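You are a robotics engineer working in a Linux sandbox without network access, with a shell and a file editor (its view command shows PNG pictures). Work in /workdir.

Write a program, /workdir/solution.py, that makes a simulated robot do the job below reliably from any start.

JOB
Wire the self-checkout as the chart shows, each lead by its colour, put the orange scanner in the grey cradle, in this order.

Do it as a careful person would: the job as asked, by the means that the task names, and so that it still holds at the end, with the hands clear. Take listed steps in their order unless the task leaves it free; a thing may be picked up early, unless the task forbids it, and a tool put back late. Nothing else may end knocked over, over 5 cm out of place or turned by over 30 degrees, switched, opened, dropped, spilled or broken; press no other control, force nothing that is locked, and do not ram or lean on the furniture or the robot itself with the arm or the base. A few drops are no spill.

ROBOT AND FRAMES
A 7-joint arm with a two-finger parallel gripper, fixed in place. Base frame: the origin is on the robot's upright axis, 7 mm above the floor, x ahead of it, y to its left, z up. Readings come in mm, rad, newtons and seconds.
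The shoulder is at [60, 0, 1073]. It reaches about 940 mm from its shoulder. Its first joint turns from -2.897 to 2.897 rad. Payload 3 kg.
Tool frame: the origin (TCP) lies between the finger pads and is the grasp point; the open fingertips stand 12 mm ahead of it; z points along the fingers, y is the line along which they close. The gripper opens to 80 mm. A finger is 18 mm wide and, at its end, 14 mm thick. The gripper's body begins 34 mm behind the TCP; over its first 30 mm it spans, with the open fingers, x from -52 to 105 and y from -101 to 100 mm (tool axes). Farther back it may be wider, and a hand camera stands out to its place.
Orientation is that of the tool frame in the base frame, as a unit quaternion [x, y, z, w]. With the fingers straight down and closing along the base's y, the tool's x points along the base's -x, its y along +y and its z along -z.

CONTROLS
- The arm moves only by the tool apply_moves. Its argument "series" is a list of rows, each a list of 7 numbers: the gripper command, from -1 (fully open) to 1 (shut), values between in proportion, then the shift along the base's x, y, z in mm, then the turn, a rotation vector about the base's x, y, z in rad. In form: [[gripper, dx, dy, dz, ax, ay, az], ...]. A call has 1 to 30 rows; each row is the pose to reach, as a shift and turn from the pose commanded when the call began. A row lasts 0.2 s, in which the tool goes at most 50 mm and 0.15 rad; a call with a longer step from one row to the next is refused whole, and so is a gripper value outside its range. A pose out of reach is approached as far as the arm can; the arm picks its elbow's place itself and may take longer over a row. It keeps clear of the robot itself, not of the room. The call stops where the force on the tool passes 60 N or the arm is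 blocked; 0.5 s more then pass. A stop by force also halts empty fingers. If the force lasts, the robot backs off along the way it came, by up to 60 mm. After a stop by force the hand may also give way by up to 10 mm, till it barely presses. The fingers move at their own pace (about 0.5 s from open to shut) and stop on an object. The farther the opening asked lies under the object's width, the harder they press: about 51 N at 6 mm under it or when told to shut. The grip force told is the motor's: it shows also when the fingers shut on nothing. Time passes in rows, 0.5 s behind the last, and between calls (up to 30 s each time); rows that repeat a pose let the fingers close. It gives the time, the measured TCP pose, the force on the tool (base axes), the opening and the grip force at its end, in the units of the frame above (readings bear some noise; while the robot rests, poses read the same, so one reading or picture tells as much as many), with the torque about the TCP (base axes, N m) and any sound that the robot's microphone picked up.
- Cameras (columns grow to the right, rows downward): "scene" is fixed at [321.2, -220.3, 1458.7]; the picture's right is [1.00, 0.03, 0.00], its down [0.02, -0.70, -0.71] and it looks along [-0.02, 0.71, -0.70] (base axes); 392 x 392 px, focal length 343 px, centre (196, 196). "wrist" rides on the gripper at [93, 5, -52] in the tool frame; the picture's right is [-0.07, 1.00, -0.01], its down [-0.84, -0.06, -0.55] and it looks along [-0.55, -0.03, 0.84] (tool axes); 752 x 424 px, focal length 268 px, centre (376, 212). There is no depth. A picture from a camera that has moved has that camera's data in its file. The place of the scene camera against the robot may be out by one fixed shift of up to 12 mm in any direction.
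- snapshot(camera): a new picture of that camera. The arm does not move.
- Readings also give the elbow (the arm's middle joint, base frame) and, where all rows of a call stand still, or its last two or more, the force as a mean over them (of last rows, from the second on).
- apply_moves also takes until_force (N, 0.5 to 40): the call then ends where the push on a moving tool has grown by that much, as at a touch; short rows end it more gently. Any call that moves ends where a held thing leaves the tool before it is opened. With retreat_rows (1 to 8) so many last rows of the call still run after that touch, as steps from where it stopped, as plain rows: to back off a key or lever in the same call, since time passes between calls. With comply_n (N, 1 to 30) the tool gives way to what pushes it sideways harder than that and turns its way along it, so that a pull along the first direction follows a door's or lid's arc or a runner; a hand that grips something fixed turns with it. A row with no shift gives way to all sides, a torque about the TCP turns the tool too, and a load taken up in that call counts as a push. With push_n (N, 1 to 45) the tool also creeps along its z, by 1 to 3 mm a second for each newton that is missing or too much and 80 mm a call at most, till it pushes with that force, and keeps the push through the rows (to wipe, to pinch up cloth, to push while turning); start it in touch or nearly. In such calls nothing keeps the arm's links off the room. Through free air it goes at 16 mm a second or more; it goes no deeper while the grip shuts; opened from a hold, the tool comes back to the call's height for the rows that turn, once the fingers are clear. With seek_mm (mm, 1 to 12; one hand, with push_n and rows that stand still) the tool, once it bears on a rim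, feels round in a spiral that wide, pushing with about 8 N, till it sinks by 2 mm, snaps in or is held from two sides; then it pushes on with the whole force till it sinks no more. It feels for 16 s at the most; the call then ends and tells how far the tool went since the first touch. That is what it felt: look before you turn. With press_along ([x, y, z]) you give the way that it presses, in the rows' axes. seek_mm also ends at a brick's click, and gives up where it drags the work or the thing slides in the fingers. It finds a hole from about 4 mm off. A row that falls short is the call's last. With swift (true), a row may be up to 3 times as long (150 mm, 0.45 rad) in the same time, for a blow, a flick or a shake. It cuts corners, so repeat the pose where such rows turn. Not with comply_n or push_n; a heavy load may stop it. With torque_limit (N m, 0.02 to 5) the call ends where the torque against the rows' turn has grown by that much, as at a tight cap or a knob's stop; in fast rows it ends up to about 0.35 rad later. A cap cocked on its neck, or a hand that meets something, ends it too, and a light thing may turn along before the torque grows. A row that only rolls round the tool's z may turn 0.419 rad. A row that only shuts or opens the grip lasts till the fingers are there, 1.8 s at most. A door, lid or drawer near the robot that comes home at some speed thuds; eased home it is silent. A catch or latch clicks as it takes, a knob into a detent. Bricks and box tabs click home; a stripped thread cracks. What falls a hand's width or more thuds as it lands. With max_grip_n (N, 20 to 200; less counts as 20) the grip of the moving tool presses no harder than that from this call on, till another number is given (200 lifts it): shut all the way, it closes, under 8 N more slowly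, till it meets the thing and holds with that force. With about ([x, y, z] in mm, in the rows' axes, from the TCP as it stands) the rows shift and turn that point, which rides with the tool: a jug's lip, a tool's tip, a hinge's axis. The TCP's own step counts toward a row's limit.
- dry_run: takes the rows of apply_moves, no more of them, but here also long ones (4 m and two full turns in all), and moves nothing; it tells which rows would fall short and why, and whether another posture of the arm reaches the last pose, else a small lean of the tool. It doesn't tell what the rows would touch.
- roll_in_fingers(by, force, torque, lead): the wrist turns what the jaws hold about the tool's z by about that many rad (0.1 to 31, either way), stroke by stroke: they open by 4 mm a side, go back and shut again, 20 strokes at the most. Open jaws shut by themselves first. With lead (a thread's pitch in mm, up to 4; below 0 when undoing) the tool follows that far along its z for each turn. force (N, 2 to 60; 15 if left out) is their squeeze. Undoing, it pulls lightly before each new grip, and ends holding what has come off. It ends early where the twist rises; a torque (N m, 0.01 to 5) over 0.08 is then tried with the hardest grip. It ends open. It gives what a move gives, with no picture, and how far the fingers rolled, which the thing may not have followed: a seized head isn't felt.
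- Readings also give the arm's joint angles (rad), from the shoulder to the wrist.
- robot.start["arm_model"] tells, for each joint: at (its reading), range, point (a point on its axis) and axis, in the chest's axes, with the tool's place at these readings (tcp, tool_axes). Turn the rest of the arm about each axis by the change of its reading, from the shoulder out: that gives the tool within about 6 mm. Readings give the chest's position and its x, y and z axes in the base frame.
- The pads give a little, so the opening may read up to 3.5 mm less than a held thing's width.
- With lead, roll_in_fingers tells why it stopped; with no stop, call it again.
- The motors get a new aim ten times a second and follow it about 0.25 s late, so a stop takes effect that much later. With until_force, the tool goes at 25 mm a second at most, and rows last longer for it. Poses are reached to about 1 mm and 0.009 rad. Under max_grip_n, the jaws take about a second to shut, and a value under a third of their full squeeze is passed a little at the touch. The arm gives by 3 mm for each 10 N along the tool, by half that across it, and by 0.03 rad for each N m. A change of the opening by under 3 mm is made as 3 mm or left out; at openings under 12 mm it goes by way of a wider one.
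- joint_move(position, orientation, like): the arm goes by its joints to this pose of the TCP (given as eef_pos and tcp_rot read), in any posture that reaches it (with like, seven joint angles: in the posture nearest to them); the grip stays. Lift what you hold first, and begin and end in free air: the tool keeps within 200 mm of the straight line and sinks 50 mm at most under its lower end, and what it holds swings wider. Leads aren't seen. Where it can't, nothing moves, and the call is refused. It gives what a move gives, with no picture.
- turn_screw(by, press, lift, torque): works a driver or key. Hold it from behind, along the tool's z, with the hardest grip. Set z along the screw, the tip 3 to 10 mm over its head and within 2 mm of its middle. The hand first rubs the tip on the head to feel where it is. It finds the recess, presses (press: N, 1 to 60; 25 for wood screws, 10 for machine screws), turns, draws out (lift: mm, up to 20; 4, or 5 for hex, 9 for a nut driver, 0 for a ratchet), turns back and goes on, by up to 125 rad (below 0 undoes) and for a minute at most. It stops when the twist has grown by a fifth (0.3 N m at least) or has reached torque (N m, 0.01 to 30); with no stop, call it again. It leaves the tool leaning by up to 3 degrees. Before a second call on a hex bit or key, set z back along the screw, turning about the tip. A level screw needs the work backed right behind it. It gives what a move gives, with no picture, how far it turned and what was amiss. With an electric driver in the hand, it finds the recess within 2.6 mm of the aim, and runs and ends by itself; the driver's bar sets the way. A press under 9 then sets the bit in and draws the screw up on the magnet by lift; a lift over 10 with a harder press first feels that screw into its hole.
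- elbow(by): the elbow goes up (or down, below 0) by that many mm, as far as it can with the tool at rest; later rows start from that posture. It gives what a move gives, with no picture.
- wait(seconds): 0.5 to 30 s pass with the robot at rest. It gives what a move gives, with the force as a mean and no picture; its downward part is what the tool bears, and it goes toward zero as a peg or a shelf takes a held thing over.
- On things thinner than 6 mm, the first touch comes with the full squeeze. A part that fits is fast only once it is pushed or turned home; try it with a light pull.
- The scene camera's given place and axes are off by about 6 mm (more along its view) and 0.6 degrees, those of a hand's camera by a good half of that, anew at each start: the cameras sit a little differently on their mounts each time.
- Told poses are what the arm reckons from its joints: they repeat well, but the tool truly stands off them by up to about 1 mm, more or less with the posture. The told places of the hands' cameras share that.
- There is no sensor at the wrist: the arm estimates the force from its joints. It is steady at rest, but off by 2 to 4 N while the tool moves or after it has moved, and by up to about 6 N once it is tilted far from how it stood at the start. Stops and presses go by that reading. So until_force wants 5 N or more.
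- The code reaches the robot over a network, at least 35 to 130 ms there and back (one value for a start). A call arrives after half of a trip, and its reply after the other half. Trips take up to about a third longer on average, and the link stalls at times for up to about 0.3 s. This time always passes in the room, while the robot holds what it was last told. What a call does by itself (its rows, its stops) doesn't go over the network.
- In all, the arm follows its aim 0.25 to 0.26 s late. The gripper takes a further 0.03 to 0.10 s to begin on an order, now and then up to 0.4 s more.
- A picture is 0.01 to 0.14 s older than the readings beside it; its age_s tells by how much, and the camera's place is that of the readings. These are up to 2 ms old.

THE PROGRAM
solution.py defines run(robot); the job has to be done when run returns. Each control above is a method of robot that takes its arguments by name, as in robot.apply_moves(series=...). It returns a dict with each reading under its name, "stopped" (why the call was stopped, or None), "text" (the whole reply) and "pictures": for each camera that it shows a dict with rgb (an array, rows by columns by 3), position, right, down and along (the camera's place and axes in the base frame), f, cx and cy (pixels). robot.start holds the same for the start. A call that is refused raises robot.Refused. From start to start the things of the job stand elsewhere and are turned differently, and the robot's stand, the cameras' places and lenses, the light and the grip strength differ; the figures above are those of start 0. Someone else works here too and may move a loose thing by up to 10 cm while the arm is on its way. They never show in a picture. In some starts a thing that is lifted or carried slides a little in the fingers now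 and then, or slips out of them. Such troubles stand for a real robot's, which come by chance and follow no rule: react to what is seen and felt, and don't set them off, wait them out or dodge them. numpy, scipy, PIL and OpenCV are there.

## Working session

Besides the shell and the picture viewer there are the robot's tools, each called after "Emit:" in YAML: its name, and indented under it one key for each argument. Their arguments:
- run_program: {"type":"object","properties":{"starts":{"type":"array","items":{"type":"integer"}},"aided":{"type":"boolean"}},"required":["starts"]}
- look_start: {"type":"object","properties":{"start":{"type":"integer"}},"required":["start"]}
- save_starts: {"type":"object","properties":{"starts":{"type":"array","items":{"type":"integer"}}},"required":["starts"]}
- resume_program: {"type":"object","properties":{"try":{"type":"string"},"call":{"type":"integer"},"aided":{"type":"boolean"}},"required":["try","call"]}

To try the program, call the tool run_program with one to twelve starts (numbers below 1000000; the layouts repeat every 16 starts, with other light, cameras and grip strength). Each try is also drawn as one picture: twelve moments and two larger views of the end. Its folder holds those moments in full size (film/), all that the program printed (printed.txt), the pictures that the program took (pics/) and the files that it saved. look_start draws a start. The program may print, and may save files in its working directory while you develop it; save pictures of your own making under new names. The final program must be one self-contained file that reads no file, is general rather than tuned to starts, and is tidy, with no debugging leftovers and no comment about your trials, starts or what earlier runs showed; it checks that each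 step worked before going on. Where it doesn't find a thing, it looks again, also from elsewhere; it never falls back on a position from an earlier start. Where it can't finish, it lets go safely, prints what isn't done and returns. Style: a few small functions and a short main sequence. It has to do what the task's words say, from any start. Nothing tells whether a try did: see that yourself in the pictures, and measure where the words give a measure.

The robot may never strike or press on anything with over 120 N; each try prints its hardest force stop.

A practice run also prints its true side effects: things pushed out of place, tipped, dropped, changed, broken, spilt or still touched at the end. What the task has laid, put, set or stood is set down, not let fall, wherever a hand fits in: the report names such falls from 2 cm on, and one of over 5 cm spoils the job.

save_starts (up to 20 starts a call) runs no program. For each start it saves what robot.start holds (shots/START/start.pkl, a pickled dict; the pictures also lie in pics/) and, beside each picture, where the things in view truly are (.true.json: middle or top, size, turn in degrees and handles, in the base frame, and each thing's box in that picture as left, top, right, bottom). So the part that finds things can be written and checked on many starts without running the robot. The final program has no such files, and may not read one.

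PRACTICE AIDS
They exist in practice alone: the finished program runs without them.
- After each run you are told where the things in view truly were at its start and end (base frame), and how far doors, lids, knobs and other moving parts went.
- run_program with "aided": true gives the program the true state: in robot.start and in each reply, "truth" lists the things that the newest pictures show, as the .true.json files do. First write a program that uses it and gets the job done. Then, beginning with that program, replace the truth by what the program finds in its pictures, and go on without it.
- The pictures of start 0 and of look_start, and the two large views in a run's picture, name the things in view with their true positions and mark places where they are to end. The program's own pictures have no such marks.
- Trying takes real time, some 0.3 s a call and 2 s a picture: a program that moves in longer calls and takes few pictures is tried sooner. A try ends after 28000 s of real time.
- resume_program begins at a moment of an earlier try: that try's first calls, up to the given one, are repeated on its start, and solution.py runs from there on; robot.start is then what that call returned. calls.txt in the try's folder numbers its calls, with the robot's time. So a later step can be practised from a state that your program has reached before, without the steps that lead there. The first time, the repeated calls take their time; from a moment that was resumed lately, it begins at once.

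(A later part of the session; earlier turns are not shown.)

```bash
cd /workdir && cat src/e_bench.py
```

```text
# ---------------------------------------------------------------- the bench

# Room to keep out of, by the socket it is measured from: half width, front, back, height.
HOUSINGS = (("printer", 49, 0, 130, 84), ("printer", 45, 30, 125, 106), ("reader", 34, 0, 130, 56),
            ("port 3", 103, 0, 130, 64), ("port 3", 95, 8, 122, 68), ("port 3", 300, 160, 300, 280),
            ("card terminal", 34, 0, 115, 52), ("router", 55, 0, 85, 46), ("router", 43, 66, 80, 150))
CRADLE_FROM_READER = np.array([0, 65.5, 16])
HOVER = 100
CABLE_LENGTH, CABLE_STEP = 530, 8


class Bench:
    """What has been measured of the work place, and which sockets are filled."""

    def __init__(self, arm):
        find_bench(arm)
        self.arm, self.sockets = arm, dict(zip(SOCKETS, survey(arm)))
        self.plugged, self.scanner_in = {}, False
        self.housings = [(Pose([self.sockets[name][0], (front + back) / 2, 0]), np.array([half, (back - front) / 2, top]))
                         for name, half, front, back, top in HOUSINGS]
        self.look_down(0, -270, 330)
        picture, ys = arm.look(), np.arange(-30, -420, -2.0)
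        top = picture.sample(picture.rgb, plane_grid(0, X, Y, np.arange(-320, 320, 2.0), ys))
        self.palette = Palette(top[ys > -270])
        beyond = (abs(self.palette.tints(top)) > 0.2) | ~top.any(2)
        self.edge = ys[np.argmax((beyond.mean(1) > 0.6) | (ys == ys[-1]))]
        self.scene = Scene(self)
        self.feel_table()

    def feel_table(self):
        """Put the frame's origin at the height where the fingertips meet the table."""
        arm, spot = self.arm, self.scene.free_spot(LEADS[0], [0, -150], -90 * DEG)
        touch = Pose([*spot.p[:2], FINGERTIP], hand(-90 * DEG))
        arm.grip(0)
        arm.travel(touch.shifted(HOVER * Z))
        arm.go(touch.shifted(28 * Z))
        if arm.move(touch.shifted(6 * Z), step=5, until_force=7):
            arm.move(touch.shifted(-7 * Z), step=1, until_force=6)
        error = arm.pose.p[2] - FINGERTIP
        print("TABLE", error, "edge", self.edge, "hues", self.palette.hues / DEG % 360)  # DEV
        if abs(error) < 3:
            arm.frame = arm.frame.shifted(error * Z)
            arm.camera_fix = arm.camera_fix.shifted(-error * arm.mount.R[2])
        arm.go(touch.shifted(HOVER * Z))

    def look_down(self, x, y, height):
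        """Bring the camera over that point, or as near as it gets, on the robot's side of the hand."""
        for part, tilt in product((1, 0.8, 0.6), (15, 22, 8, 0)):
            pose = self.arm.aimed(np.array([part * x, min(y, -120), height]), hand(-90 * DEG, tilt * DEG), 0)
            if self.arm.reaches(pose):
                break
        self.arm.travel(pose)

    def view(self):
        return View(self.arm.look(), self.palette)

    def search(self, colour, count=1):
        """Look over the table, from one place after another, till so many loose things of a colour show."""
        scenes = []
        for x, y in ((0, -220), (-250, -220), (250, -220)):
            self.look_down(x, y, 330)
            scenes.append(Scene(self))
            if len(scenes[-1].things[colour]) >= count:
                break
        self.scene = max(scenes, key=lambda scene: len(scene.things[colour]))
        return self.scene.things[colour][:count]

    def look_closer(self, colour, thing):
        """The scene round a thing, and the thing in it."""
        self.look_down(thing.p[0], thing.p[1] - 25, 210)
        scene = Scene(self)
        seen = min(scene.things[colour], key=lambda other: norm(other.p - thing.p), default=None)
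        if seen is None or norm(seen.p - thing.p) > 25:
            raise Trouble(f"the {colour} thing is no longer where it was seen")
        return scene, seen

    def seat(self, socket):
        """The pose of a plug that is home."""
        return Pose(self.sockets[socket] - HALF["red"][0] * Y, turn(90 * DEG * Z))

    def cradled(self):
        """The pose of the scanner in its cradle."""
        return Pose(self.sockets["reader"] + CRADLE_FROM_READER + HALF[SCANNER][2] * Z, turn(90 * DEG * Z))


class Scene:
    """The loose things and the cables in a new picture."""

    def __init__(self, bench):
        self.bench, self.view = bench, bench.view()
        self.picture, masks = self.view.picture, self.view.masks
        for socket, colour in bench.plugged.items():
            masks[colour] = self.without(masks[colour], colour, bench.seat(socket))
        self.things = {colour: self.view.find(colour, bench.edge)[:1 if colour == SCANNER else 2] for colour in HUES}
        ys = self.picture.on_level(np.dstack(np.indices(masks[SCANNER].shape)[::-1]), 0)[..., 1]
        self.masks = {colour: mask * (ys > bench.edge + 4) * (ys < 0) for colour, mask in masks.items()}
        dev_scene(self)  # DEV

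    def without(self, mask, colour, thing):
        outline = cv2.convexHull(np.int32(np.rint(self.picture.pixels(thing(corners(HALF[colour] + 1.5))))))
        return cv2.fillConvexPoly(mask.copy(), outline, 0)

    def obstacles(self, but=None):
        """Boxes round all that the hand must not meet."""
        bodies = [(colour, thing) for colour in HUES for thing in self.things[colour] if thing is not but]
        bodies += [(colour, self.bench.seat(socket)) for socket, colour in self.bench.plugged.items()]
        return (self.bench.housings + [(pose, HALF[colour] - 1) for colour, pose in bodies]
                + [(pose, np.array([26, 4, 3])) for _, pose in bodies])

    def clutter(self, colour=None, thing=None):
        """A mask of all cables and things, but for this thing's body or, with no thing, all of this colour."""
        masks = [mask for other, mask in self.masks.items() if other != colour]
        if thing is not None:
            masks.append(self.without(self.masks[colour], colour, thing))
        return np.float32(np.max(masks, 0) > 0.6)

    def cover(self, mask, points, unseen=0.5):
        """How much of each set of points the mask covers."""
        return self.picture.sample(mask, np.array(points, ndmin=3), unseen).mean(1).squeeze()

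    def awkwardness(self, places):
        """How far these places lie outside the part of the table where the hand has room all round."""
        x, y = places[..., 0], places[..., 1]
        return np.maximum(np.maximum(y + 120, self.bench.edge + 70 - y), 0) + np.maximum(abs(x) - 340, 0)

    def free_spot(self, colour, wish, yaw, thing=None):
        """A pose on the table near the wish, with room round it for the fingers."""
        length, width, _ = HALF[colour] + 25
        patch = lattice(np.linspace(-length, length, 21), np.linspace(-width, width, 15), [6]) @ turn(yaw * Z).T
        places = lattice(np.arange(-420, 421, 15), np.arange(self.bench.edge + 70, -length - 60, 15), [0])
        clutter = self.clutter(colour, thing) if thing else self.clutter()
        cost = 2500 * self.cover(clutter, places[:, None] + patch) + norm(places[:, :2] - wish)
        return lying(colour, places[cost.argmin()], yaw)

    def trace(self, colour, plug):
        """Points along the cable from a plug's back, as far as it shows on the table."""
        mask = cv2.GaussianBlur(np.maximum(self.masks[colour], 0.3 * self.clutter(colour)), (0, 0), 1.5)
        kinks, curves, _ = lattice(np.linspace(-0.6, 0.6, 13), np.linspace(-0.24, 0.24, 13), [0]).T
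        points, way = [self.picture.on_level(self.picture.pixels(plug(-20 * X)), 3)], heading(-plug.R[:, 0])
        while len(points) * CABLE_STEP < CABLE_LENGTH:
            ways = way + kinks[:, None] + curves[:, None] * np.arange(9)
            ahead = points[-1] + np.cumsum(np.dstack([np.cos(ways), np.sin(ways), 0 * ways]), 1) * CABLE_STEP / 2
            scores = self.cover(mask, ahead, 0) - 0.1 * abs(kinks) - 0.3 * abs(curves)
            if scores.max() < 0.2:
                break
            points.append(ahead[scores.argmax(), 1])
            way = ways[scores.argmax(), 2]
        return np.array(points)


def wiring_on_line(colours):
    """The wiring, if a line of colour names crosses each of the chart's wires at both its ends; else None."""
    runs = [(colour, np.mean([at for at, _ in run])) for colour, run in groupby(enumerate(colours), lambda item: item[1])
            if colour]
    names, at = [colour for colour, _ in runs], np.array([at for _, at in runs])
    if len(runs) != 8 or not set(names[2:6]) == set(names[:2] + names[6:]) == set(LEADS):
        return None
    places = np.interp(at, at[[0, 1, 6, 7]], SOCKET_SPACING[[0, 1, 7, 8]])
    off = abs(places[:, None] - SOCKET_SPACING)
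    return tuple(zip(np.take(SOCKETS, off.argmin(1)).tolist(), names)) if off.min(1).max() < 14 else None


def read_chart(bench):
    """The colour of the lead for each socket, as most lines across the chart tell it."""
    bench.arm.grip(80)
    for x, tilt in ((0, 30), (60, 38), (-60, 38), (0, 45)):
        pose = bench.arm.aimed(np.array([x, 150, 110]), hand(-90 * DEG, -tilt * DEG), 330)
        if not bench.arm.reaches(pose):
            continue
        bench.arm.travel(pose)
        view, votes = bench.view(), Counter()
        for yaw in np.arange(-16, 17, 4) * DEG:
            lines = plane_grid(200 * Y, turn(yaw * Z) @ X, Z, np.arange(-260.0, 260), np.arange(40, 200, 2.0))
            shown = np.array([cv2.blur(view.shows(colour, lines), (3, 1)) for colour in LEADS])
            votes.update(map(wiring_on_line, np.where(shown.max(0) > 0.8, np.take(LEADS, shown.argmax(0)), "").tolist()))
        del votes[None]
        print("CHART", votes.most_common(2))  # DEV
        if votes.total() >= 3:
            return dict(votes.most_common(1)[0][0])
    raise Trouble("the chart could not be read")
```

```bash
cd /workdir && cat src/f_plan.py
```

```text
# ---------------------------------------------------------------- where the hand fits

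FINGERTIP = 12
FINGER = np.vstack([lattice((-9, 0, 9), np.linspace(inner, outer, 3), [z]) for z, inner, outer in
                    ((12, 0, 14), (7, 0, 14), (2, 0, 15), (-4, 0, 16), (-10, 0, 17), (-22, 10, 27), (-34, 20, 36))])
PALM = np.vstack([lattice(np.linspace(-31, 31, 9), np.linspace(-102, 102, 18), (-34, -50)),
                  lattice((-31, 31), np.linspace(-102, 102, 12), (-70, -95)),
                  lattice((-52, -42), (-30, 0, 30), (-40, -60, -90)),
                  lattice((50, 70, 90, 106), (-32, -10, 10, 32), (-42, -70))])

PINCH = 20  # the opening round a cable

# The tool's pose on a thing. The fingers go down by entry farther along it, comb other cables
# aside, shut, and draw it along its length by each of draws, out from under those cables.
Hold = namedtuple("Hold", "tool opening entry draws")


def fingers(opening):
    right = FINGER + opening / 2 * Y
    return np.vstack([right, right * [1, -1, 1]])


def tips_at(place, height, R):
    """The tool's pose over the place, with the fingers' lowest point at that height."""
    return Pose([place[0], place[1], height - (FINGER @ R.T)[:, 2].min()], R)


def fits(poses, opening, boxes, margin=2):
    """Whether the hand keeps clear of the boxes in all these poses."""
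    points = np.vstack([pose(np.vstack([fingers(opening), PALM])) for pose in poses])
    return all((abs(pose.inv()(points)) - half).max(1).min() > margin for pose, half in boxes)


def way_down(pose):
    return [pose.shifted(up * Z) for up in (0, 10, 20, 45, 80)]


def workable(arm, *poses):
    """Whether the arm can go down to each pose, and from one to the other without unwinding its wrist."""
    return (all(abs(arm.bearing_and_roll(pose)[1]) < 158 * DEG for pose in poses)
            and abs(arm.swing(poses[0], poses[-1])) < 215 * DEG
            and arm.reaches(*(pose.shifted(up * Z) for pose in poses for up in (0, 85))))


def finger_places(scene, colour, thing):
    """Yields cost, place along the thing, the tips' height and the rest of a hold, by the cables that lie there."""
    length, width, _ = HALF[colour]
    clutter, others, nose = scene.clutter(colour, thing), scene.clutter(colour), length + TIP[colour] + 4

    @cache
    def beside(along, opening):
        ys = np.linspace(width + 2, opening / 2 + 15, 9)
        return scene.cover(clutter, thing(lattice(along + np.linspace(-11, 11, 12), np.r_[ys, -ys], [0])))

    @cache
    def across(rear, front):
        top = lattice(np.linspace(rear, front, 30), np.linspace(3 - width, width - 3, 7), [HALF[colour][2]])
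        return scene.cover(others, thing(top), 0)

    if colour == SCANNER:
        alongs, heights, slacks, entries = (-10, 0, -22), (12.5,), (8, 4), (0, -15, 15, -30, 30, -45, 45, -60, 70)
    else:
        alongs, heights, slacks, entries = (-3, -8, 1), (1.2, 4.7), (6, 3), (0, -12, 12, -24, 24)
    for along, height, slack, entry in product(alongs, heights, slacks, entries):
        opening, down = 2 * (width + slack), along + entry
        cost = (beside(down, opening) + 0.3 * beside(along, opening)) * (400 if height < 4 else 70)
        cost += 400 * across(down - 11, down + 11) + 7 * abs(entry) / length
        cost += 3 * alongs.index(along) + 12 * heights.index(height) + 4 * slacks.index(slack)
        draws = [along - nose] * bool(down < nose and across(down, nose))
        draws += [along + length] * bool(colour == SCANNER and down > -length and across(-length, down))
        yield cost + 10 * len(draws), along, height, (opening, entry, draws)


def hand_turns(arm, colour, thing, goal):
    """Yields cost and the tool's axes on the thing, where the arm reaches it here and at the goal."""
    tilts = [(0, tilt) for tilt in (0, 10, 18, 28)] + [(180, -tilt) for tilt in (0, 10, 18) if colour != SCANNER]
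    for side, tilt in tilts:
        tool = Pose(10 * Z - 4 * X, hand(side * DEG, tilt * DEG))
        if workable(arm, thing @ tool, goal @ tool):
            yield 0.4 * abs(abs(tilt) - 10) + abs(arm.swing(thing @ tool, goal @ tool)) / (8 * DEG), tool.R


def plan_hold(scene, colour, thing, goal, limit):
    """The best way to hold the thing so that it can be brought to the goal, or None."""
    boxes, (_, width, half_height) = scene.obstacles(thing), HALF[colour]
    places = [place for place in finger_places(scene, colour, thing) if place[0] < limit]
    options = product(hand_turns(scene.bench.arm, colour, thing, goal), places)
    for (_, R), (cost, along, height, rest) in sorted(options, key=lambda pair: pair[0][0] + pair[1][0]):
        hold = Hold(tips_at([along, 0], height - half_height, R), *rest)
        here = way_down(thing @ hold.tool.shifted(hold.entry * X))
        here += [pose for draw in [0, *hold.draws] for pose in way_down(thing @ hold.tool.shifted(draw * X))]
        if fits(here, hold.opening, boxes, 3) and fits([goal @ hold.tool], 2 * width + 5, boxes, 1):
            print("HOLD", colour, round(cost), along, height, *rest, "side", round(R[0, 0]), "tilt", round(np.arccos(-R[2, 2]) / DEG))  # DEV
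            return hold
    return None


def pinches(scene, colour, cable):
    """Yields cost, length of cable from its start, and pose, for places where the fingers can take the cable."""
    clutter, others, ys = scene.clutter(), scene.clutter(colour), np.linspace(9, PINCH / 2 + 15, 7)
    for at, skew in product(range(3, len(cable) - 2, 2), (0, -25, 25)):
        spot = Pose(cable[at], turn((heading(cable[at - 2] - cable[at + 2]) + skew * DEG) * Z))
        crowd = (scene.cover(clutter, spot(lattice(np.linspace(-11, 11, 8), np.r_[ys, -ys], [0])))
                 + scene.cover(others, spot(lattice(np.linspace(-20, 20, 16), (-6, 0, 6), [0]))))
        yield 500 * crowd + 1.2 * at + 0.2 * abs(skew), at * CABLE_STEP, spot


def pulls(scene, colour, plug, pinched):
    """Shifts of a pinched place on the cable, those first that bring the plug best into the open."""
    shifts = np.array([turn(way * DEG * Z) @ X * far for way in range(0, 360, 15) for far in (50, 80, 120, 170, 230, 300)])
    ends = pinched + shifts
    towed = ends + (plug - ends) * np.minimum(norm(plug - pinched) / norm(plug - ends), 1)[:, None]
    room, clutter = lattice(*[np.linspace(-40, 40, 21)] * 2, [0]), scene.clutter(colour) + 0.3 * scene.clutter()
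    cost = sum(scene.awkwardness(places) + 200 * scene.cover(clutter, places[:, None] + room)
               + np.maximum(40 - norm(places - plug), 0) for places in (towed, (towed + plug + shifts) / 2))
    order = np.argsort(cost + 0.25 * norm(shifts) + 0.4 * scene.awkwardness(ends))
    return shifts[order][ends[order, 1] > scene.bench.edge + 30]


def plan_drag(scene, colour, cable, plug, chance):
    """Where the fingers take the cable and where they leave it, to tow its plug into the open."""
    bench, boxes = scene.bench, scene.obstacles()
    anchors = [bench.seat(socket)(-25 * X) for socket, lead in bench.plugged.items() if lead == colour]
    for cost, length, spot in sorted(pinches(scene, colour, cable), key=lambda way: way[0] + chance.uniform(0, 6)):
        slack = CABLE_LENGTH - length - norm(plug - cable[0]) - 20
        for tilt, side in product((0, 15, -15, 28), (0, np.pi)):
            R = hand(heading(spot.R[:, 0]) + side, tilt * DEG)
            start = tips_at(spot.p - 9 * R[:, 2], 0.5, R)
            if not (fits(way_down(start), PINCH, boxes, 3) and workable(bench.arm, start)):
                continue
            for shift in pulls(scene, colour, plug, spot.p):
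                end = start.shifted(shift)
                if (all(norm(end.p - anchor) < slack for anchor in anchors) and fits(way_down(end), PINCH, boxes)
                        and fits([start.shifted(shift / 2)], 5, bench.housings) and workable(bench.arm, start, end)):
                    print("DRAG", colour, round(cost), "s", length, spot.p[:2].round(), shift[:2].round(), "tilt", tilt)  # DEV
                    return start, end
    raise Trouble(f"there is no room for the hand at the {colour} lead")


def shoves(scene, scanner):
    """Yields cost, point of contact, outward normal there and the shift, for ways to push the scanner into the open."""
    length, width, _ = HALF[SCANNER]
    contacts = [(15 * abs(part), [part * length, side * width, 0], side * Y) for side in (-1, 1) for part in (0, -0.9, 0.9)]
    contacts += [(10, [end * length, 0, 0], end * X) for end in (-1, 1)]
    body = scanner(lattice(np.linspace(-length, length, 7), (3 - width, 0, width - 3), [0]))
    room = scanner(lattice(np.linspace(-length, length, 20), np.linspace(-width - 25, width + 25, 20), [0]))
    clutter, boxes = scene.clutter(SCANNER), scene.obstacles(scanner)
    for (cost, contact, normal), veer, far in product(contacts, (0, -18, 18, -35, 35), (45, 70, 100)):
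        shift = turn(veer * DEG * Z) @ scanner.R @ -normal * far
        swept = np.vstack([body + part * shift for part in (0.25, 0.5, 0.75, 1, 1.25)])
        cost += scene.awkwardness(scanner(contact) + shift) + 200 * (swept[:, 1].min() < scene.bench.edge)
        cost += 0.1 * far + 0.2 * abs(veer) + 150 * scene.cover(clutter, room + shift)
        cost += 15 * sum((abs(pose.inv()(swept)) < half).all(1).any() for pose, half in boxes + scene.bench.housings)
        yield cost, scanner(contact), scanner.R @ normal, shift


def plan_shove(scene, scanner, chance):
    """Where the shut fingers begin and end a push that frees the scanner."""
    bench, boxes = scene.bench, scene.obstacles(scanner)
    yaws = [heading(scanner.R[:, 0]) + quarter * 90 * DEG for quarter in (1, 3, 0, 2)] + [90 * DEG, -90 * DEG]
    for cost, contact, normal, shift in sorted(shoves(scene, scanner), key=lambda way: way[0] + chance.uniform(0, 10)):
        for tilt, yaw in product((0, 15, 25, 35), yaws):
            start = tips_at(contact, 8, hand(yaw, tilt * DEG))
            tips = start(fingers(0))
            start = start.shifted((2.5 - ((tips[tips[:, 2] < 2 * HALF[SCANNER][2]] - contact) @ normal).min()) * normal)
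            path = [start.shifted(part * shift) for part in (0, 0.3, 0.6, 1)]
            if fits(way_down(start), 0, boxes) and fits(path, 0, bench.housings) and workable(bench.arm, start, path[-1]):
                print("SHOVE", round(cost), scanner.inv()(contact), shift, "yaw", round(yaw / DEG), "tilt", tilt)  # DEV
                return start, path[-1]
    raise Trouble("there is no room for the hand at the scanner")
```

```bash
cd /workdir && cat src/g_act.py src/dev_log.py
```

```text
# ---------------------------------------------------------------- handling

def raised(pose, height=HOVER):
    return pose.shifted(max(height - pose.p[2], 0) * Z)


def lower(arm, pose, allowed):
    """Go down to the pose by feel; the fingers may bear on something up to so far above it."""
    arm.go(pose.shifted(26 * Z))
    if not arm.move(pose, step=3, until_force=7) and arm.pose.p[2] - pose.p[2] > allowed:
        raise Trouble("the fingers came down on something")


def let_go(arm, opening):
    arm.grip(opening)
    arm.go(arm.pose.shifted(30 * Z), raised(arm.pose.shifted(40 * Z)), step=20)


def shove(arm, start, end):
    arm.grip(0)
    arm.travel(raised(start))
    lower(arm, start, 6)
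    arm.move(arm.pose.shifted(end.p - start.p), step=5, until_force=12)
    arm.go(arm.pose.shifted((start.p - end.p) * 4 / norm(start.p - end.p)), raised(arm.pose), step=25)


def drag(arm, start, end):
    """Pinch a cable, lift it over what lies about, and lay it down elsewhere."""
    arm.grip(PINCH)
    arm.travel(raised(start))
    lower(arm, start, 2.5)
    arm.grip(0)
    if not 1 < arm.width < 7:
        arm.grip(PINCH)
        raise Trouble("the fingers did not shut on the cable alone")
    shift = end.p - start.p
    lift = (20 + 0.2 * norm(shift)) * Z
    if not arm.move(start.shifted(0.3 * shift + lift), end.shifted(lift), step=5, until_force=12):
        raise Trouble("the lead is caught")
    arm.move(end.shifted(3 * Z), step=5, until_force=7)
    let_go(arm, PINCH)


def grasp(arm, colour, thing, hold):
    """From above the thing, go down and shut the fingers on it."""
    lower(arm, thing @ hold.tool.shifted(hold.entry * X), 1.5)
    if hold.entry:
        arm.go(thing @ hold.tool, step=3, until_force=8)
    arm.grip(0)
    if not -3 < arm.width - 2 * HALF[colour][1] < 0.3:
        arm.grip(hold.opening)
        raise Trouble(f"the fingers did not shut on the {colour} thing alone")


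def pick(bench, colour, thing, hold):
    """Take the thing, after a last look at it, and lift it a little."""
    arm = bench.arm
    arm.grip(hold.opening)
    arm.travel(raised(thing @ hold.tool))
    view = bench.view()
    seen, score = view.fit(colour, thing)
    dev_truth(arm, "hover", colour, seen, score)  # DEV
    dev_keep(arm, view, "hover", colour, seen)  # DEV
    if score < SURE or norm(seen.p - thing.p) > 6:
        raise Trouble(f"the {colour} thing is no longer where it was seen")
    grasp(arm, colour, seen, hold)
    for draw in hold.draws:
        arm.move(seen @ hold.tool.shifted(draw * X + 3 * Z), step=5, until_force=10)
    arm.go(arm.pose.shifted(45 * Z), step=12)


def carry(arm, goal, height):
    """Bring what is held to the goal at that height, turning it late and in front of the devices."""
    start = arm.pose
    first, last = (np.array([pose.p[0], min(pose.p[1], -85), height]) for pose in (start, goal))
    swing = arm.swing(start, goal)
    tilt = rotvec((turn(swing * Z) @ start.R).T @ goal.R)
    path = [Pose(first + gone * (last - first), turn(turned * swing * Z) @ start.R @ turn(gone * tilt))
            for gone, turned in ((0, 0), (0.5, 0.25), (0.85, 0.6), (1, 1))]
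    if not arm.move(*path, goal, step=20):
        if arm.reading["stopped"]:
            raise Trouble(f"the carrying was {arm.reading['stopped']}")
        arm.travel(goal)
    if arm.width < 8:
        raise Trouble("the thing has slipped out")


def held_now(bench, colour, tool):
    """The tool's pose on the held thing as the camera now sees it; the thing may have slid in the fingers."""
    arm, view = bench.arm, bench.view()
    expected = arm.pose @ tool.inv()
    seen, score = view.fit(colour, expected, (3, 0.6, 3, 0.01, 0.15, 0.01), sharp=True)
    dev_truth(arm, "expected", colour, expected, 0)  # DEV
    dev_truth(arm, "held", colour, seen, score)  # DEV
    dev_keep(arm, view, "held", colour, expected)  # DEV
    if score < SURE:
        raise Trouble(f"the {colour} thing sits badly in the fingers")
    slid = expected.inv() @ seen
    pitch = rotvec(slid.R) * Y
    return Pose(slid.p * [1, 0, 1], turn(pitch)).inv() @ tool if norm(slid.p) > 2 or norm(pitch) > 4 * DEG else tool


def set_down(arm, place):
    """Lower what is held till it stands, about where the tool is at the place, and let it go."""
    arm.go(place.shifted(18 * Z), step=20)
    arm.move(place.shifted(-6 * Z), step=2, until_force=6)
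    print("SETDOWN", arm.pose.p - place.p)  # DEV
    let_go(arm, arm.width + 10)


def free_hand(bench, colour):
    """After trouble: put down what is still held and lift the hand."""
    arm = bench.arm
    if arm.opening == 0 and arm.width > 8:
        spot = bench.scene.free_spot(colour, arm.pose.p[:2] * [0.8, 0] + [0, -130], heading(arm.pose.R[:, 0]))
        place = tips_at(spot.p, HALF[colour][2], arm.pose.R)
        arm.move(raised(arm.pose, 70), raised(place, max(arm.pose.p[2], 70)), step=20)
        set_down(arm, place)
    elif arm.opening == 0 and arm.width > 1:
        arm.grip(PINCH)
    arm.move(raised(arm.pose), step=20)


# ---------------------------------------------------------------- the leads

def push_home(arm, colour, home):
    """Push the held plug in, feeling for the socket if it meets the rim; tells whether it snapped."""
    snaps = arm.heard["snap"]
    arm.move(home, step=1.5, until_force=9)
    if home.p[1] - arm.pose.p[1] > TIP[colour] - 3:
        arm.move(arm.pose, rest=3, push_n=12, seek_mm=4, press_along=(arm.frame.R @ Y).tolist())
        home = Pose(arm.pose.p + (home.p[1] - arm.pose.p[1]) * Y, home.R)
    for beyond, force in ((5, 25), (9, 40), (12, 40)):
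        if arm.heard["snap"] == snaps and home.p[1] - arm.pose.p[1] < TIP[colour] - 1.5:
            arm.move(home.shifted(beyond * Y), step=1.5, until_force=force)
    arm.move(arm.pose)
    print("PUSH", arm.pose.p - home.p, arm.heard["snap"] - snaps)  # DEV
    return arm.heard["snap"] > snaps


def plug_in(bench, colour, tool, socket):
    arm, seat = bench.arm, bench.seat(socket)
    carry(arm, (seat @ tool).shifted(30 * Z - 40 * Y), 125)
    for _ in range(2):
        tool = held_now(bench, colour, tool)
        home = seat @ tool
        if not fits([home], 2 * HALF[colour][1], bench.housings, -1):
            break
        ready = home.shifted(-(TIP[colour] + 3) * Y)
        arm.go(ready.shifted(14 * Z - 4 * Y), step=20)
        arm.go(ready, step=4, until_force=8)
        if push_home(arm, colour, home):
            bench.plugged[socket] = colour
            let_go(arm, 2 * HALF[colour][1] + 5)
            return
        arm.move(arm.pose.shifted(-20 * Y), arm.pose.shifted(20 * Z - 35 * Y), step=5)
    raise Trouble(f"the {colour} plug did not snap into the {socket}")


def plugs_in_turn(bench, plugs, sockets):
    """Pairs of plug and socket that keep the lead from crossing itself; a plug at the table's edge comes first."""
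    left = sum(plug.R[:, 1] for plug in plugs)
    if len(plugs) == 1:
        sockets = sorted(sockets, key=lambda socket: norm(bench.sockets[socket] - plugs[0].p))
    pairs = zip(sorted(plugs, key=lambda plug: -plug.p @ left), sockets)
    return sorted(pairs, key=lambda pair: (min(pair[0].p[1] - bench.edge, 45), -pair[0].p[1]))


def fetch_lost_plug(bench, colour, socket, chance):
    """Follow the cable from its plugged end as far as it lies on the table, and tow the rest in."""
    bench.look_down(bench.sockets[socket][0], -220, 330)
    scene = Scene(bench)
    cable = scene.trace(colour, bench.seat(socket))[::-1]
    if len(cable) < 8:
        raise Trouble(f"the loose end of the {colour} lead is not found")
    onward = -Y if cable[0, 1] < bench.edge + 25 else (cable[0] - cable[1]) / CABLE_STEP
    plug = cable[0] + onward * (CABLE_LENGTH + 20 - len(cable) * CABLE_STEP)
    print("FETCH", len(cable), plug)  # DEV
    drag(bench.arm, *plan_drag(scene, colour, cable, plug, chance))


def wire_step(bench, colour, sockets, limit, chance):
    """Plug in one end of a lead or, where neither can be taken as it lies, tow one into the open."""
    empty = [socket for socket in sockets if socket not in bench.plugged]
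    pairs = plugs_in_turn(bench, bench.search(colour, len(empty)), empty)
    for scanner in bench.scene.things[SCANNER]:
        if scanner(corners(HALF[SCANNER]))[:, 1].max() > -60:
            return move_scanner(bench, scanner, bench.scene.free_spot(SCANNER, [0, bench.edge], 0, scanner), limit, chance)
    if not pairs:
        if len(empty) == len(sockets):
            raise Trouble(f"the {colour} lead is not found")
        return fetch_lost_plug(bench, colour, next(socket for socket in sockets if socket not in empty), chance)
    stuck = []
    for plug, socket in pairs:
        print("NEXT", colour, plug.p, round(heading(plug.R[:, 0]) / DEG), socket, "t", bench.arm.reading["t"])  # DEV
        scene, plug = bench.look_closer(colour, plug)
        if hold := plan_hold(scene, colour, plug, bench.seat(socket), limit):
            pick(bench, colour, plug, hold)
            return plug_in(bench, colour, hold.tool, socket)
        stuck.append((scene, colour, scene.trace(colour, plug), plug.p))
    drag(bench.arm, *plan_drag(*stuck[0], chance))


def check_plugs(bench):
    """Look at the filled sockets, and strike out those whose plug is not there."""
    for x in (-270, 0, 270):
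        bench.look_down(x, -120, 200)
        view = bench.view()
        for socket, colour in list(bench.plugged.items()):
            seat = bench.seat(socket)
            if abs(seat.p[0] - x) < 135:
                seen, score = view.fit(colour, seat, (3, 1, 0, 0, 0, 0.03))
                dev_truth(bench.arm, "check " + socket + str((seen.p - seat.p).round(1)), colour, seat, score)  # DEV
                if score < 0.3:
                    del bench.plugged[socket]


# ---------------------------------------------------------------- the scanner

def move_scanner(bench, scanner, goal, limit, chance):
    """Lay the scanner at the goal or, where it can't be taken as it lies, push it into the open."""
    arm = bench.arm
    scene, scanner = bench.look_closer(SCANNER, scanner)
    for scanner.R in sorted([scanner.R, scanner.R @ turn(np.pi * Z)], key=lambda R: -R[:, 0] @ goal.R[:, 0]):
        if hold := plan_hold(scene, SCANNER, scanner, goal, limit):
            pick(bench, SCANNER, scanner, hold)
            over = raised((goal @ hold.tool).shifted(25 * Z), 75)
            carry(arm, over.shifted(min(-90 - over.p[1], 0) * Y), 75)
            place = goal @ held_now(bench, SCANNER, hold.tool)
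            arm.go(place.shifted(25 * Z + (arm.pose.p - place.p) * Y), place.shifted(25 * Z), step=20)
            return set_down(arm, place)
    shove(arm, *plan_shove(scene, scanner, chance))


def scanner_is_cradled(bench):
    goal = bench.cradled()
    bench.arm.travel(bench.arm.aimed(goal.p, hand(90 * DEG, 35 * DEG), 200))
    seen, score = bench.view().fit(SCANNER, goal)
    dev_truth(bench.arm, "cradled", SCANNER, seen, score)  # DEV
    print("CRADLE", seen.p - goal.p, score)  # DEV
    return score > SURE and norm(seen.p - goal.p) < 6


def scanner_step(bench, limit, chance):
    """Bring the scanner nearer to its cradle; tells whether it lies there."""
    leaning = bench.cradled() @ Pose(1.5 * Z, turn(4 * DEG * X))  # keeps the hand off the printer
    for scanner in bench.search(SCANNER):
        move_scanner(bench, scanner, leaning, limit, chance)
    return scanner_is_cradled(bench)


# ---------------------------------------------------------------- the job

def undone(bench, wiring):
    """The leads that are still to be plugged in, from right to left, and then the scanner."""
    leads = [colour for socket, colour in reversed(wiring.items()) if socket.startswith("port")]
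    return [colour for colour in leads if list(bench.plugged.values()).count(colour) < 2] + [SCANNER] * (not bench.scanner_in)


def work(bench, wiring):
    """Do step after step, checking each, till all is done or has been tried too often."""
    tries, failures, chance = Counter(), 0, np.random.default_rng(0)
    while todo := [colour for colour in undone(bench, wiring) if tries[colour] < 9]:
        colour = todo[0]
        limit = 0 if failures % 3 == 2 else 35 + 8 * tries[colour]
        tries[colour] += 1
        try:
            if colour == SCANNER:
                bench.scanner_in = scanner_step(bench, limit, chance)
            else:
                wire_step(bench, colour, [socket for socket in wiring if wiring[socket] == colour], limit, chance)
            failures = 0
        except Trouble as trouble:
            print("Trying again:", trouble)
            failures += 1
            free_hand(bench, colour)
        if bench.arm.heard.pop("pop", 0) or colour != SCANNER and bench.plugged == wiring:
            check_plugs(bench)


def run(robot):
    robot = Logged(robot)  # DEV
    arm = Arm(robot)
    robot.arm = arm  # DEV
    try:
        bench = Bench(arm)
        dev_cal(bench)  # DEV
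        wiring = read_chart(bench)
        work(bench, wiring)
        bench.look_down(0, -220, 330)
        dev_end(bench, wiring, bench.scanner_in)  # DEV
        for colour in undone(bench, wiring):
            print("Not done:", "the scanner is not in its cradle" if colour == SCANNER else f"the {colour} lead is not plugged in")
    except Trouble as trouble:
        print("Not done:", trouble)
        let_go(arm, 80)
import time, pickle
np.set_printoptions(precision=2, suppress=True, linewidth=160)
import builtins
_log=open('log.txt','w',buffering=1)
def print(*a,**k): builtins.print(*a,file=_log,**k)
class Logged:
    def __init__(s, robot):
        s.r=robot; s.start=robot.start; s.Refused=robot.Refused; s.n=0; s.truth=robot.start.get('truth'); s.quiet=False
    def __getattr__(s, name):
        def call(**kw):
            t0=time.time()
            try: r=getattr(s.r,name)(**kw)
            except s.r.Refused as e:
                print('   REFUSED',name,e,kw if name!='apply_moves' else ''); raise
            s.n+=1
            if r.get('truth'): s.truth=r['truth']
            if name in('snapshot',): print(f'   #{s.n} snap {kw["camera"]} {r.get("taken")}')
            elif name=='dry_run': print(r['text'])
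            else:
                known=('t:','eef_pos','tcp_rot','force:','ft_torque','grip_','joint','elbow','chest','mean force')
                extra=[l for l in r['text'].split('\n') if not l.startswith(known)]
                print(f'   #{s.n} {name[:5]} t={r["t"]} ({time.time()-t0:.1f}) p={np.round(s.arm.frame.inv()(r["eef_pos"]),1).tolist()} F={np.round(r["force"]@s.arm.frame.R,1).tolist()} w={r["grip_width"]}/{r["grip_force"]}',{k:v for k,v in kw.items() if k not in("series","position","orientation","like","press_along")},len(kw.get('series',[])),*extra)
            return r
        return call
def dev_true(arm,colour):
    out=[]
    for t in arm.robot.truth or []:
        if t['name'] in (colour+' plug',colour+' scanner'):
            y=(t['yaw']+90)*DEG-heading(arm.frame.R[:,0]); R=turn(y*Z)
            out.append((Pose(arm.frame.inv()(t['centre'])+{'blue':-1.5,'orange':0}.get(colour,.5)*R[:,0],R),t))
    return out
def dev_truth(arm,tag,colour,pose,score):
    T=dev_true(arm,colour); s=f'  ~{tag} {colour} at {pose.p.round(1).tolist()} pitch {np.arcsin(pose.R[2,0])/DEG:.1f} score {score:.2f}'
    if T:
        p,t=min(T,key=lambda a:norm(a[0].p-pose.p)); s+=f" true-off {pose.inv()(p.p).round(1).tolist()} dyaw {wrap(heading(p.R[:,0])-heading(pose.R[:,0]))/DEG:.0f} tilt {t['tilt']} h {t['foot_top_z'][1]-t['foot_top_z'][0]:.0f}"
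    print(s)
def dev_scene(scene):
    print('  scene',*[f"{c[0]}({t.p[0]:.0f},{t.p[1]:.0f},{heading(t.R[:,0])/DEG:.0f}/{t.score*100:.0f})" for c in HUES for t in scene.things[c]])
_kept=[]
def dev_keep(arm,view,tag,colour,expected):
    _kept.append((tag,arm.robot.n,colour,arm.pose.p,arm.pose.R,expected.p,expected.R,[(a.p,a.R,t) for a,t in dev_true(arm,colour)])); pickle.dump(_kept,open('kept.pkl','wb'))
def dev_cal(bench):
    arm=bench.arm; pickle.dump((arm.frame.p,arm.frame.R,arm.camera_fix.p,arm.camera_fix.R,bench.sockets,bench.palette.table,bench.palette.hues,bench.edge,dict(arm.robot.start)),open('cal.pkl','wb'))
def dev_end(bench,wiring,done):
    arm=bench.arm; Scene(bench)
    for k,c in wiring.items(): dev_truth(arm,'END '+k,c,bench.seat(k),0)
    dev_truth(arm,'END cradle',SCANNER,bench.cradled(),0)
    print('RESULT',len(bench.plugged),done,arm.reading['t']); builtins.print('RESULT',len(bench.plugged),done)
```

```bash
cd /workdir && cat src/c_survey.py; cat t5.py kept.py off.py sm mk ed.py pv.py; ls runs; nproc
```

```text
# ---------------------------------------------------------------- the row of devices

SOCKETS = ("printer", "reader", "port 1", "port 2", "port 3", "port 4", "port 5", "card terminal", "router")
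SOCKET_SPACING = np.array([-345, -200, -80, -40, 0, 40, 80, 200, 345])  # about where to search
SOCKET_HEIGHT, DIGIT_HEIGHT = 30, 50


def plane_grid(origin, across, down, xs, ys):
    return origin + xs[None, :, None] * across + ys[:, None, None] * down


def digit_spots(picture):
    """Pixels of small lime spots on a dark ground."""
    rgb = cv2.GaussianBlur(picture.rgb.astype(np.float32), (0, 0), 1)
    red, green, blue = cv2.split(rgb)
    lime = cv2.morphologyEx(np.minimum(green, 1.4 * red) - blue, cv2.MORPH_TOPHAT, np.ones((21, 21)))
    count, labels, stats, centres = cv2.connectedComponentsWithStats(np.uint8((lime > 16) & (green > 0.75 * red)))
    spots, usual = [], np.median(green)
    for (x, y, w, h, area), centre in zip(stats[1:], centres[1:]):
        around = green[max(y - 4, 0):y + h + 4, max(x - 4, 0):x + w + 4]
        if 4 <= area < 900 and max(w, h) < 50 and np.percentile(around, 45) < 0.62 * usual:
            spots.append(centre)
    return np.reshape(spots, (-1, 2))


def bench_from_digits(picture):
    """The bench frame, roughly, from the computer's five evenly spaced port numbers; or None."""
    eye = picture.pose.p
    spots = picture.on_level(digit_spots(picture), eye[2] - 1) - eye
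    best, least = None, 0.03
    for first, last in combinations(spots, 2):
        span = norm(last - first)
        gaps = norm(np.linspace(first, last, 5)[:, None] - spots) / span
        row, misfit = spots[gaps.argmin(1)], gaps.min(1).max()
        middle = row.mean(0) * np.ptp(SOCKET_SPACING[2:7]) / span
        if misfit < least and 100 < norm(middle) < 900:
            right = (last - first) * np.sign(np.cross(last - first, middle)[2])
            best, least = Pose(eye + middle - DIGIT_HEIGHT * Z, turn(heading(right) * Z)), misfit
    return best


def front_view(arm, x, swing, tilt, distance):
    """A picture of the devices' fronts, from the robot's side."""
    arm.travel(arm.aimed([x, 0, SOCKET_HEIGHT], hand((swing - 90) * DEG, -tilt * DEG), distance))
    return arm.look()


def find_bench(arm):
    """Look around, first where the scene camera points, till the computer is seen."""
    scene, height = arm.robot.start["pictures"]["scene"], arm.shoulder[2] - 60
    watched = scene["position"] + scene["along"] * (height - 180 - scene["position"][2]) / scene["along"][2]
    for reach in (450, 550, 380):
        for offset in (0, -20, 20, -45, 45, -80, 80):
            bearing = heading(watched - arm.shoulder) + offset * DEG
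            place = (arm.shoulder + turn(bearing * Z) @ X * reach) * [1, 1, 0] + height * Z
            try:
                arm.travel(Pose(place, hand(bearing + np.pi, -12 * DEG)))
                arm.frame = bench_from_digits(arm.look()) or Pose()
                if arm.frame.p.any():
                    closer = bench_from_digits(front_view(arm, 0, 0, 15, 270))
                    if closer:
                        arm.frame = arm.frame @ closer
                        return
            except Trouble:
                pass
            arm.frame = Pose()
    raise Trouble("the computer was not found")


def socket_pattern(tall, ground, pitch):
    """A dark slot with a bright rim on a face of that brightness."""
    x, z = np.meshgrid(np.arange(-10, 10.01, pitch), np.arange(-7.5, 7.51, pitch))
    out = np.maximum(abs(x) - 6.9, abs(z) - (4.9 if tall else 3.1))
    return cv2.GaussianBlur(np.float32(np.interp(out, [-0.5, -0.25, 0.25, 0.5], [0, 1, 1, ground])), (0, 0), 0.6 / pitch)


def spot_socket(picture, index, near, reach):
    """The pixel of the socket that lies about there, or None."""
    pitch = 0.25
    xs, zs = (np.arange(-half, half + 0.01, pitch) for half in (reach + 10, reach / 2 + 7.5))
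    pixel = picture.pixels(near)
    if (abs(pixel - picture.centre) > picture.centre - 15).any() or norm(near - picture.pose.p) > 300:
        return None
    grey = np.sqrt(picture.rgb.astype(np.float32).mean(2) + picture.rgb.min(2))
    face = cv2.GaussianBlur(picture.sample(grey, plane_grid(near, X, Z, xs, zs)), (0, 0), 1)
    tall = SOCKETS[index] in ("port 5", "router")
    match = np.max([cv2.matchTemplate(face, socket_pattern(tall, ground, pitch), cv2.TM_CCOEFF_NORMED)
                    for ground in (0, 0.15, 0.4, 1.2)], 0)
    if match.max() < 0.7:
        return None
    row, column = ndimage.center_of_mass(np.maximum(match - match.max() + 0.04, 0))
    return picture.pixels(near + (column * pitch - reach) * X + (row * pitch - reach / 2) * Z)


def adjust(sightings, expected):
    """Fit the sockets' places and the hand camera's mounting error to all sightings."""
    def unpack(values):
        return Pose(values[:3], turn(values[3:6] / 200)), expected + values[6:].reshape(-1, 3)

    def misfit(values):
        fix, sockets = unpack(values)
        errors = [picture.pixels(sockets[index], picture.pose @ fix) - pixel for picture, index, pixel in sightings]
        return np.r_[np.ravel(errors), 0.04 * values[:6], 0.01 * values[6:]]

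    fit = least_squares(misfit, np.zeros(6 + expected.size), loss="soft_l1", f_scale=0.3)
    return *unpack(fit.x), norm(fit.fun[:2 * len(sightings)].reshape(-1, 2))


def survey(arm):
    """Measure all sockets, calibrate the hand camera on them and settle the bench frame."""
    expected = np.array([[x, 0.0, SOCKET_HEIGHT] for x in SOCKET_SPACING])
    views = [(0, 0, -8, 175), (0, 50, 12, 175), (-270, 28, 18, 190), (-270, -22, 18, 190), (-110, 0, 20, 190),
             (0, 0, 27, 170), (0, -50, 12, 175), (270, -28, 18, 190), (270, 22, 18, 190), (110, 0, 20, 190)]
    sightings = []
    for change in (0, 12, -12):
        for x, swing, tilt, distance in views:
            try:
                picture = front_view(arm, x, swing + change, tilt, distance + abs(change))
            except Trouble as trouble:
                print("view", x, swing, tilt, trouble)  # DEV
                continue
            spots = [spot_socket(picture, index, near, 18) for index, near in enumerate(expected)]
            sightings += [(picture, index, spot) for index, spot in enumerate(spots) if spot is not None]
        errors = adjust(sightings, expected)[2]
        print("sight", [(s[1], round(e, 1)) for s, e in zip(sightings, errors.tolist())])  # DEV
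        sightings = [sighting for sighting, error in zip(sightings, errors) if error < 1.5]
        if np.bincount([index for _, index, _ in sightings], minlength=len(SOCKETS)).min() >= 2:
            break
    else:
        raise Trouble("not all sockets were found")
    arm.camera_fix, sockets, _ = adjust(sightings, expected)
    slope = np.polyfit(sockets[:, 0], sockets[:, 1], 1)[0]
    settled = Pose(sockets[2:7].mean(0) - SOCKET_HEIGHT * Z, turn(np.arctan(slope) * Z))
    arm.frame = arm.frame @ settled
    return settled.inv()(sockets)


from kept import *
D=kept(['held']); E=[]; rng=np.random.default_rng(0)
for n,c,v,tool,exp,true in D:
  for k,init in enumerate((exp,true@Pose(rng.normal(size=3)*[5,0,2],turn(rng.normal()*.1*Y)))):
    f,s=v.fit(c,init,(5,.6,3,.01,.15,.01),True); e=err(true,f); E.append(np.r_[e,s])
    if abs(e[3])>4.5 or abs(e[:3]).max()>2.2: print(n,k,c,e,round(s,2),'init',err(true,init))
print(len(D),np.median(E,0),np.std(E,0),np.min(E,0))
from off import *
def kept(tags,pat='runs/*'):
  D=[]
  for f in sorted(glob.glob(pat+'/kept.pkl')):
    b=bench_of(f[:-9])
    for tag,n,colour,tp,tR,ep,eR,T in pickle.load(open(f,'rb')):
      if tag not in tags or not T: continue
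      a,R,t=min(T,key=lambda t:norm(t[0]-ep))
      if colour==SCANNER: true=Pose(a,R if R[:,0]@eR[:,0]>0 else R@turn(np.pi*Z))
      else: true=Pose(a,R@turn(-(t['tilt']-90)*DEG*Y))
      true.t=t
      D.append((f[5:8]+'_'+f[14:-9]+f':{n}',colour,View(pic(b,n),b.palette),Pose(tp,tR),Pose(ep,eR),true))
  if 'held' in tags:
    import t3
    for colour,q,tool,exp,m,true in t3.D:
      v=View.__new__(View); v.picture=q; v.masks={colour:m}; D.append(('old',colour,v,tool,exp,true))
  return D
def err(true,f): d=true.inv()@f; return np.r_[d.p,rotvec(d.R)[1]/DEG]
# offline bench from a run's cal.pkl and pictures
from lib import *
import lib,pf,pickle,json,glob,types
from mos import mosaic
def bench_of(run):
    n=int(run.split('start')[1].split('_')[0]); f=f'shots/{n%16}/start.pkl'
    c=pickle.load(open(run+'/cal.pkl','rb')); fp,fR,cp,cR,S,table,hues,edge=c[:8]
    st=c[8] if len(c)>8 else pickle.load(open(f,'rb'))
    arm=Arm(types.SimpleNamespace(start=st,truth=None)); arm.frame=Pose(fp,fR); arm.camera_fix=Pose(cp,cR)
    b=Bench.__new__(Bench); b.arm=arm; b.sockets=S; b.plugged={}; b.edge=edge; b.run=run
    b.housings=[(Pose([S[name][0],(front+back)/2,0]),np.array([half,(back-front)/2,top])) for name,half,front,back,top in HOUSINGS]
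    b.palette=Palette.__new__(Palette); b.palette.table=table; b.palette.hues=hues
    return b
def pic(b,n):
    f=pf.file(b.run,n)[1][:-4]; j=json.load(open(f+'.json')); j['rgb']=cv2.imread(f+'.png')[...,::-1].copy()
    return Picture(j,b.arm.told_camera(j)@b.arm.camera_fix)
def scene_of(b,n):
    p=pic(b,n); b.arm.look=lambda:p; return Scene(b)
#!/usr/bin/env python3
# compact story of runs
import sys,re
for run in sys.argv[1:]:
    out=[];n=0
    for l in open(run+'/log.txt'):
        m=re.match(r' +#(\d+)',l); n=int(m[1]) if m else n
        if m:
            for k in ('pop','thud','crack'):
                if k in l: out.append('<'+k+'>')
            f=re.search(r'passed its limit at (\d+)',l)
            if f: out.append(f'<STOP {f[1]}N #{n}>')
            if 'out of reach' in l: out.append('<reach>')
        elif re.match(r'NEXT|HOLD|SHOVE|PUSH|Trying|CRADLE|RESULT|SETDOWN|DRAG|FETCH|ROLL|Not done| +REFUSED',l):
            l=re.sub(r'np.float64\((.*?)\)',r'\1',l.strip())
            if not l.startswith('CRADLE'): l=re.sub(r'-?\d+\.\d*',lambda m:str(round(float(m[0]))),l)
            l=re.sub(r' +',' ',l).replace('[ ','[').replace(' ]',']').replace('Trying again: ',f'!#{n} ').replace(' []','').replace('side 1 tilt ','A').replace('side -1 tilt ','B').replace('the ','').replace('card ','')
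            l=re.sub(r'^HOLD \w+','H',l); l=re.sub(r' [67]\](.*) t \d+',r']\1',l); l=l.replace('NEXT',f'#{n}')
            if l.startswith('PUSH'): l='ok' if l.endswith('1') else l
            out.append(l[:64])
    print(run.split('/')[-1],' | '.join(out))
#!/bin/bash
cd /workdir; cat src/a_base.py src/b_arm.py src/c_survey.py src/d_see.py src/e_bench.py src/f_plan.py src/g_act.py src/dev_log.py > solution.py; cp solution.py lib.py; sed -i "s/^_log=open.*/import sys; _log=sys.stdout/" lib.py; python3 -c "import lib"
def sub(path,a,b,new):
    path='/workdir/src/'+path+'.py'; s=open(path).read(); i=s.index(a); j=s.index(b,i) if b else len(s); open(path,'w').write(s[:i]+new+s[j:])
def rep(path,a,b):
    path='/workdir/src/'+path+'.py'; s=open(path).read(); assert a in s,(path,a); open(path,'w').write(s.replace(a,b))
# pv.py cols scale run:n,n run:n ... : the wrist pictures at or before those calls
import sys,os,cv2,pf,glob
from mos import mosaic
ims=[]
for a in sys.argv[3:]:
    r,ns=a.split(':'); k,s=r.split('_')
    for n in map(int,ns.split(',')):
        n,f=pf.file(glob.glob(f'runs/{int(k):03d}_start{s}*')[0],n)
        i=cv2.imread(f)[:370].copy(); cv2.putText(i,f'{s}:{n}',(3,24),0,.8,(255,255,255),2); ims.append(i)
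mosaic(ims,int(sys.argv[1]),'v/a.png',float(sys.argv[2]))
002_start0
003_start11
005_start16
005_start17
005_start18
005_start20
006_start15
007_start32
007_start33
007_start34
007_start35
007_start36
007_start38
007_start39
007_start41
007_start42
007_start43
007_start45
007_start46
008_start39
009_start39
010_start39
012_start34
012_start37
012_start39
012_start47
013_start34
013_start37
013_start39
2
```

```bash
cd /workdir && ./sm runs/013_*39* | cut -c1-220 | head -90
```

```text
013_start39 SHOVE 48 [-47 -22 0] [-52 -85 0] yaw 436 tilt 15 | #48 blue [183 -28] -179 router | #50 blue [92 -116] -177 port 5 | H 0 -3 1 29 0 B10 | ok | #71 blue [178 -24] 170 router | DRAG blue 45 s 88 [281 -53] [-85 -
```

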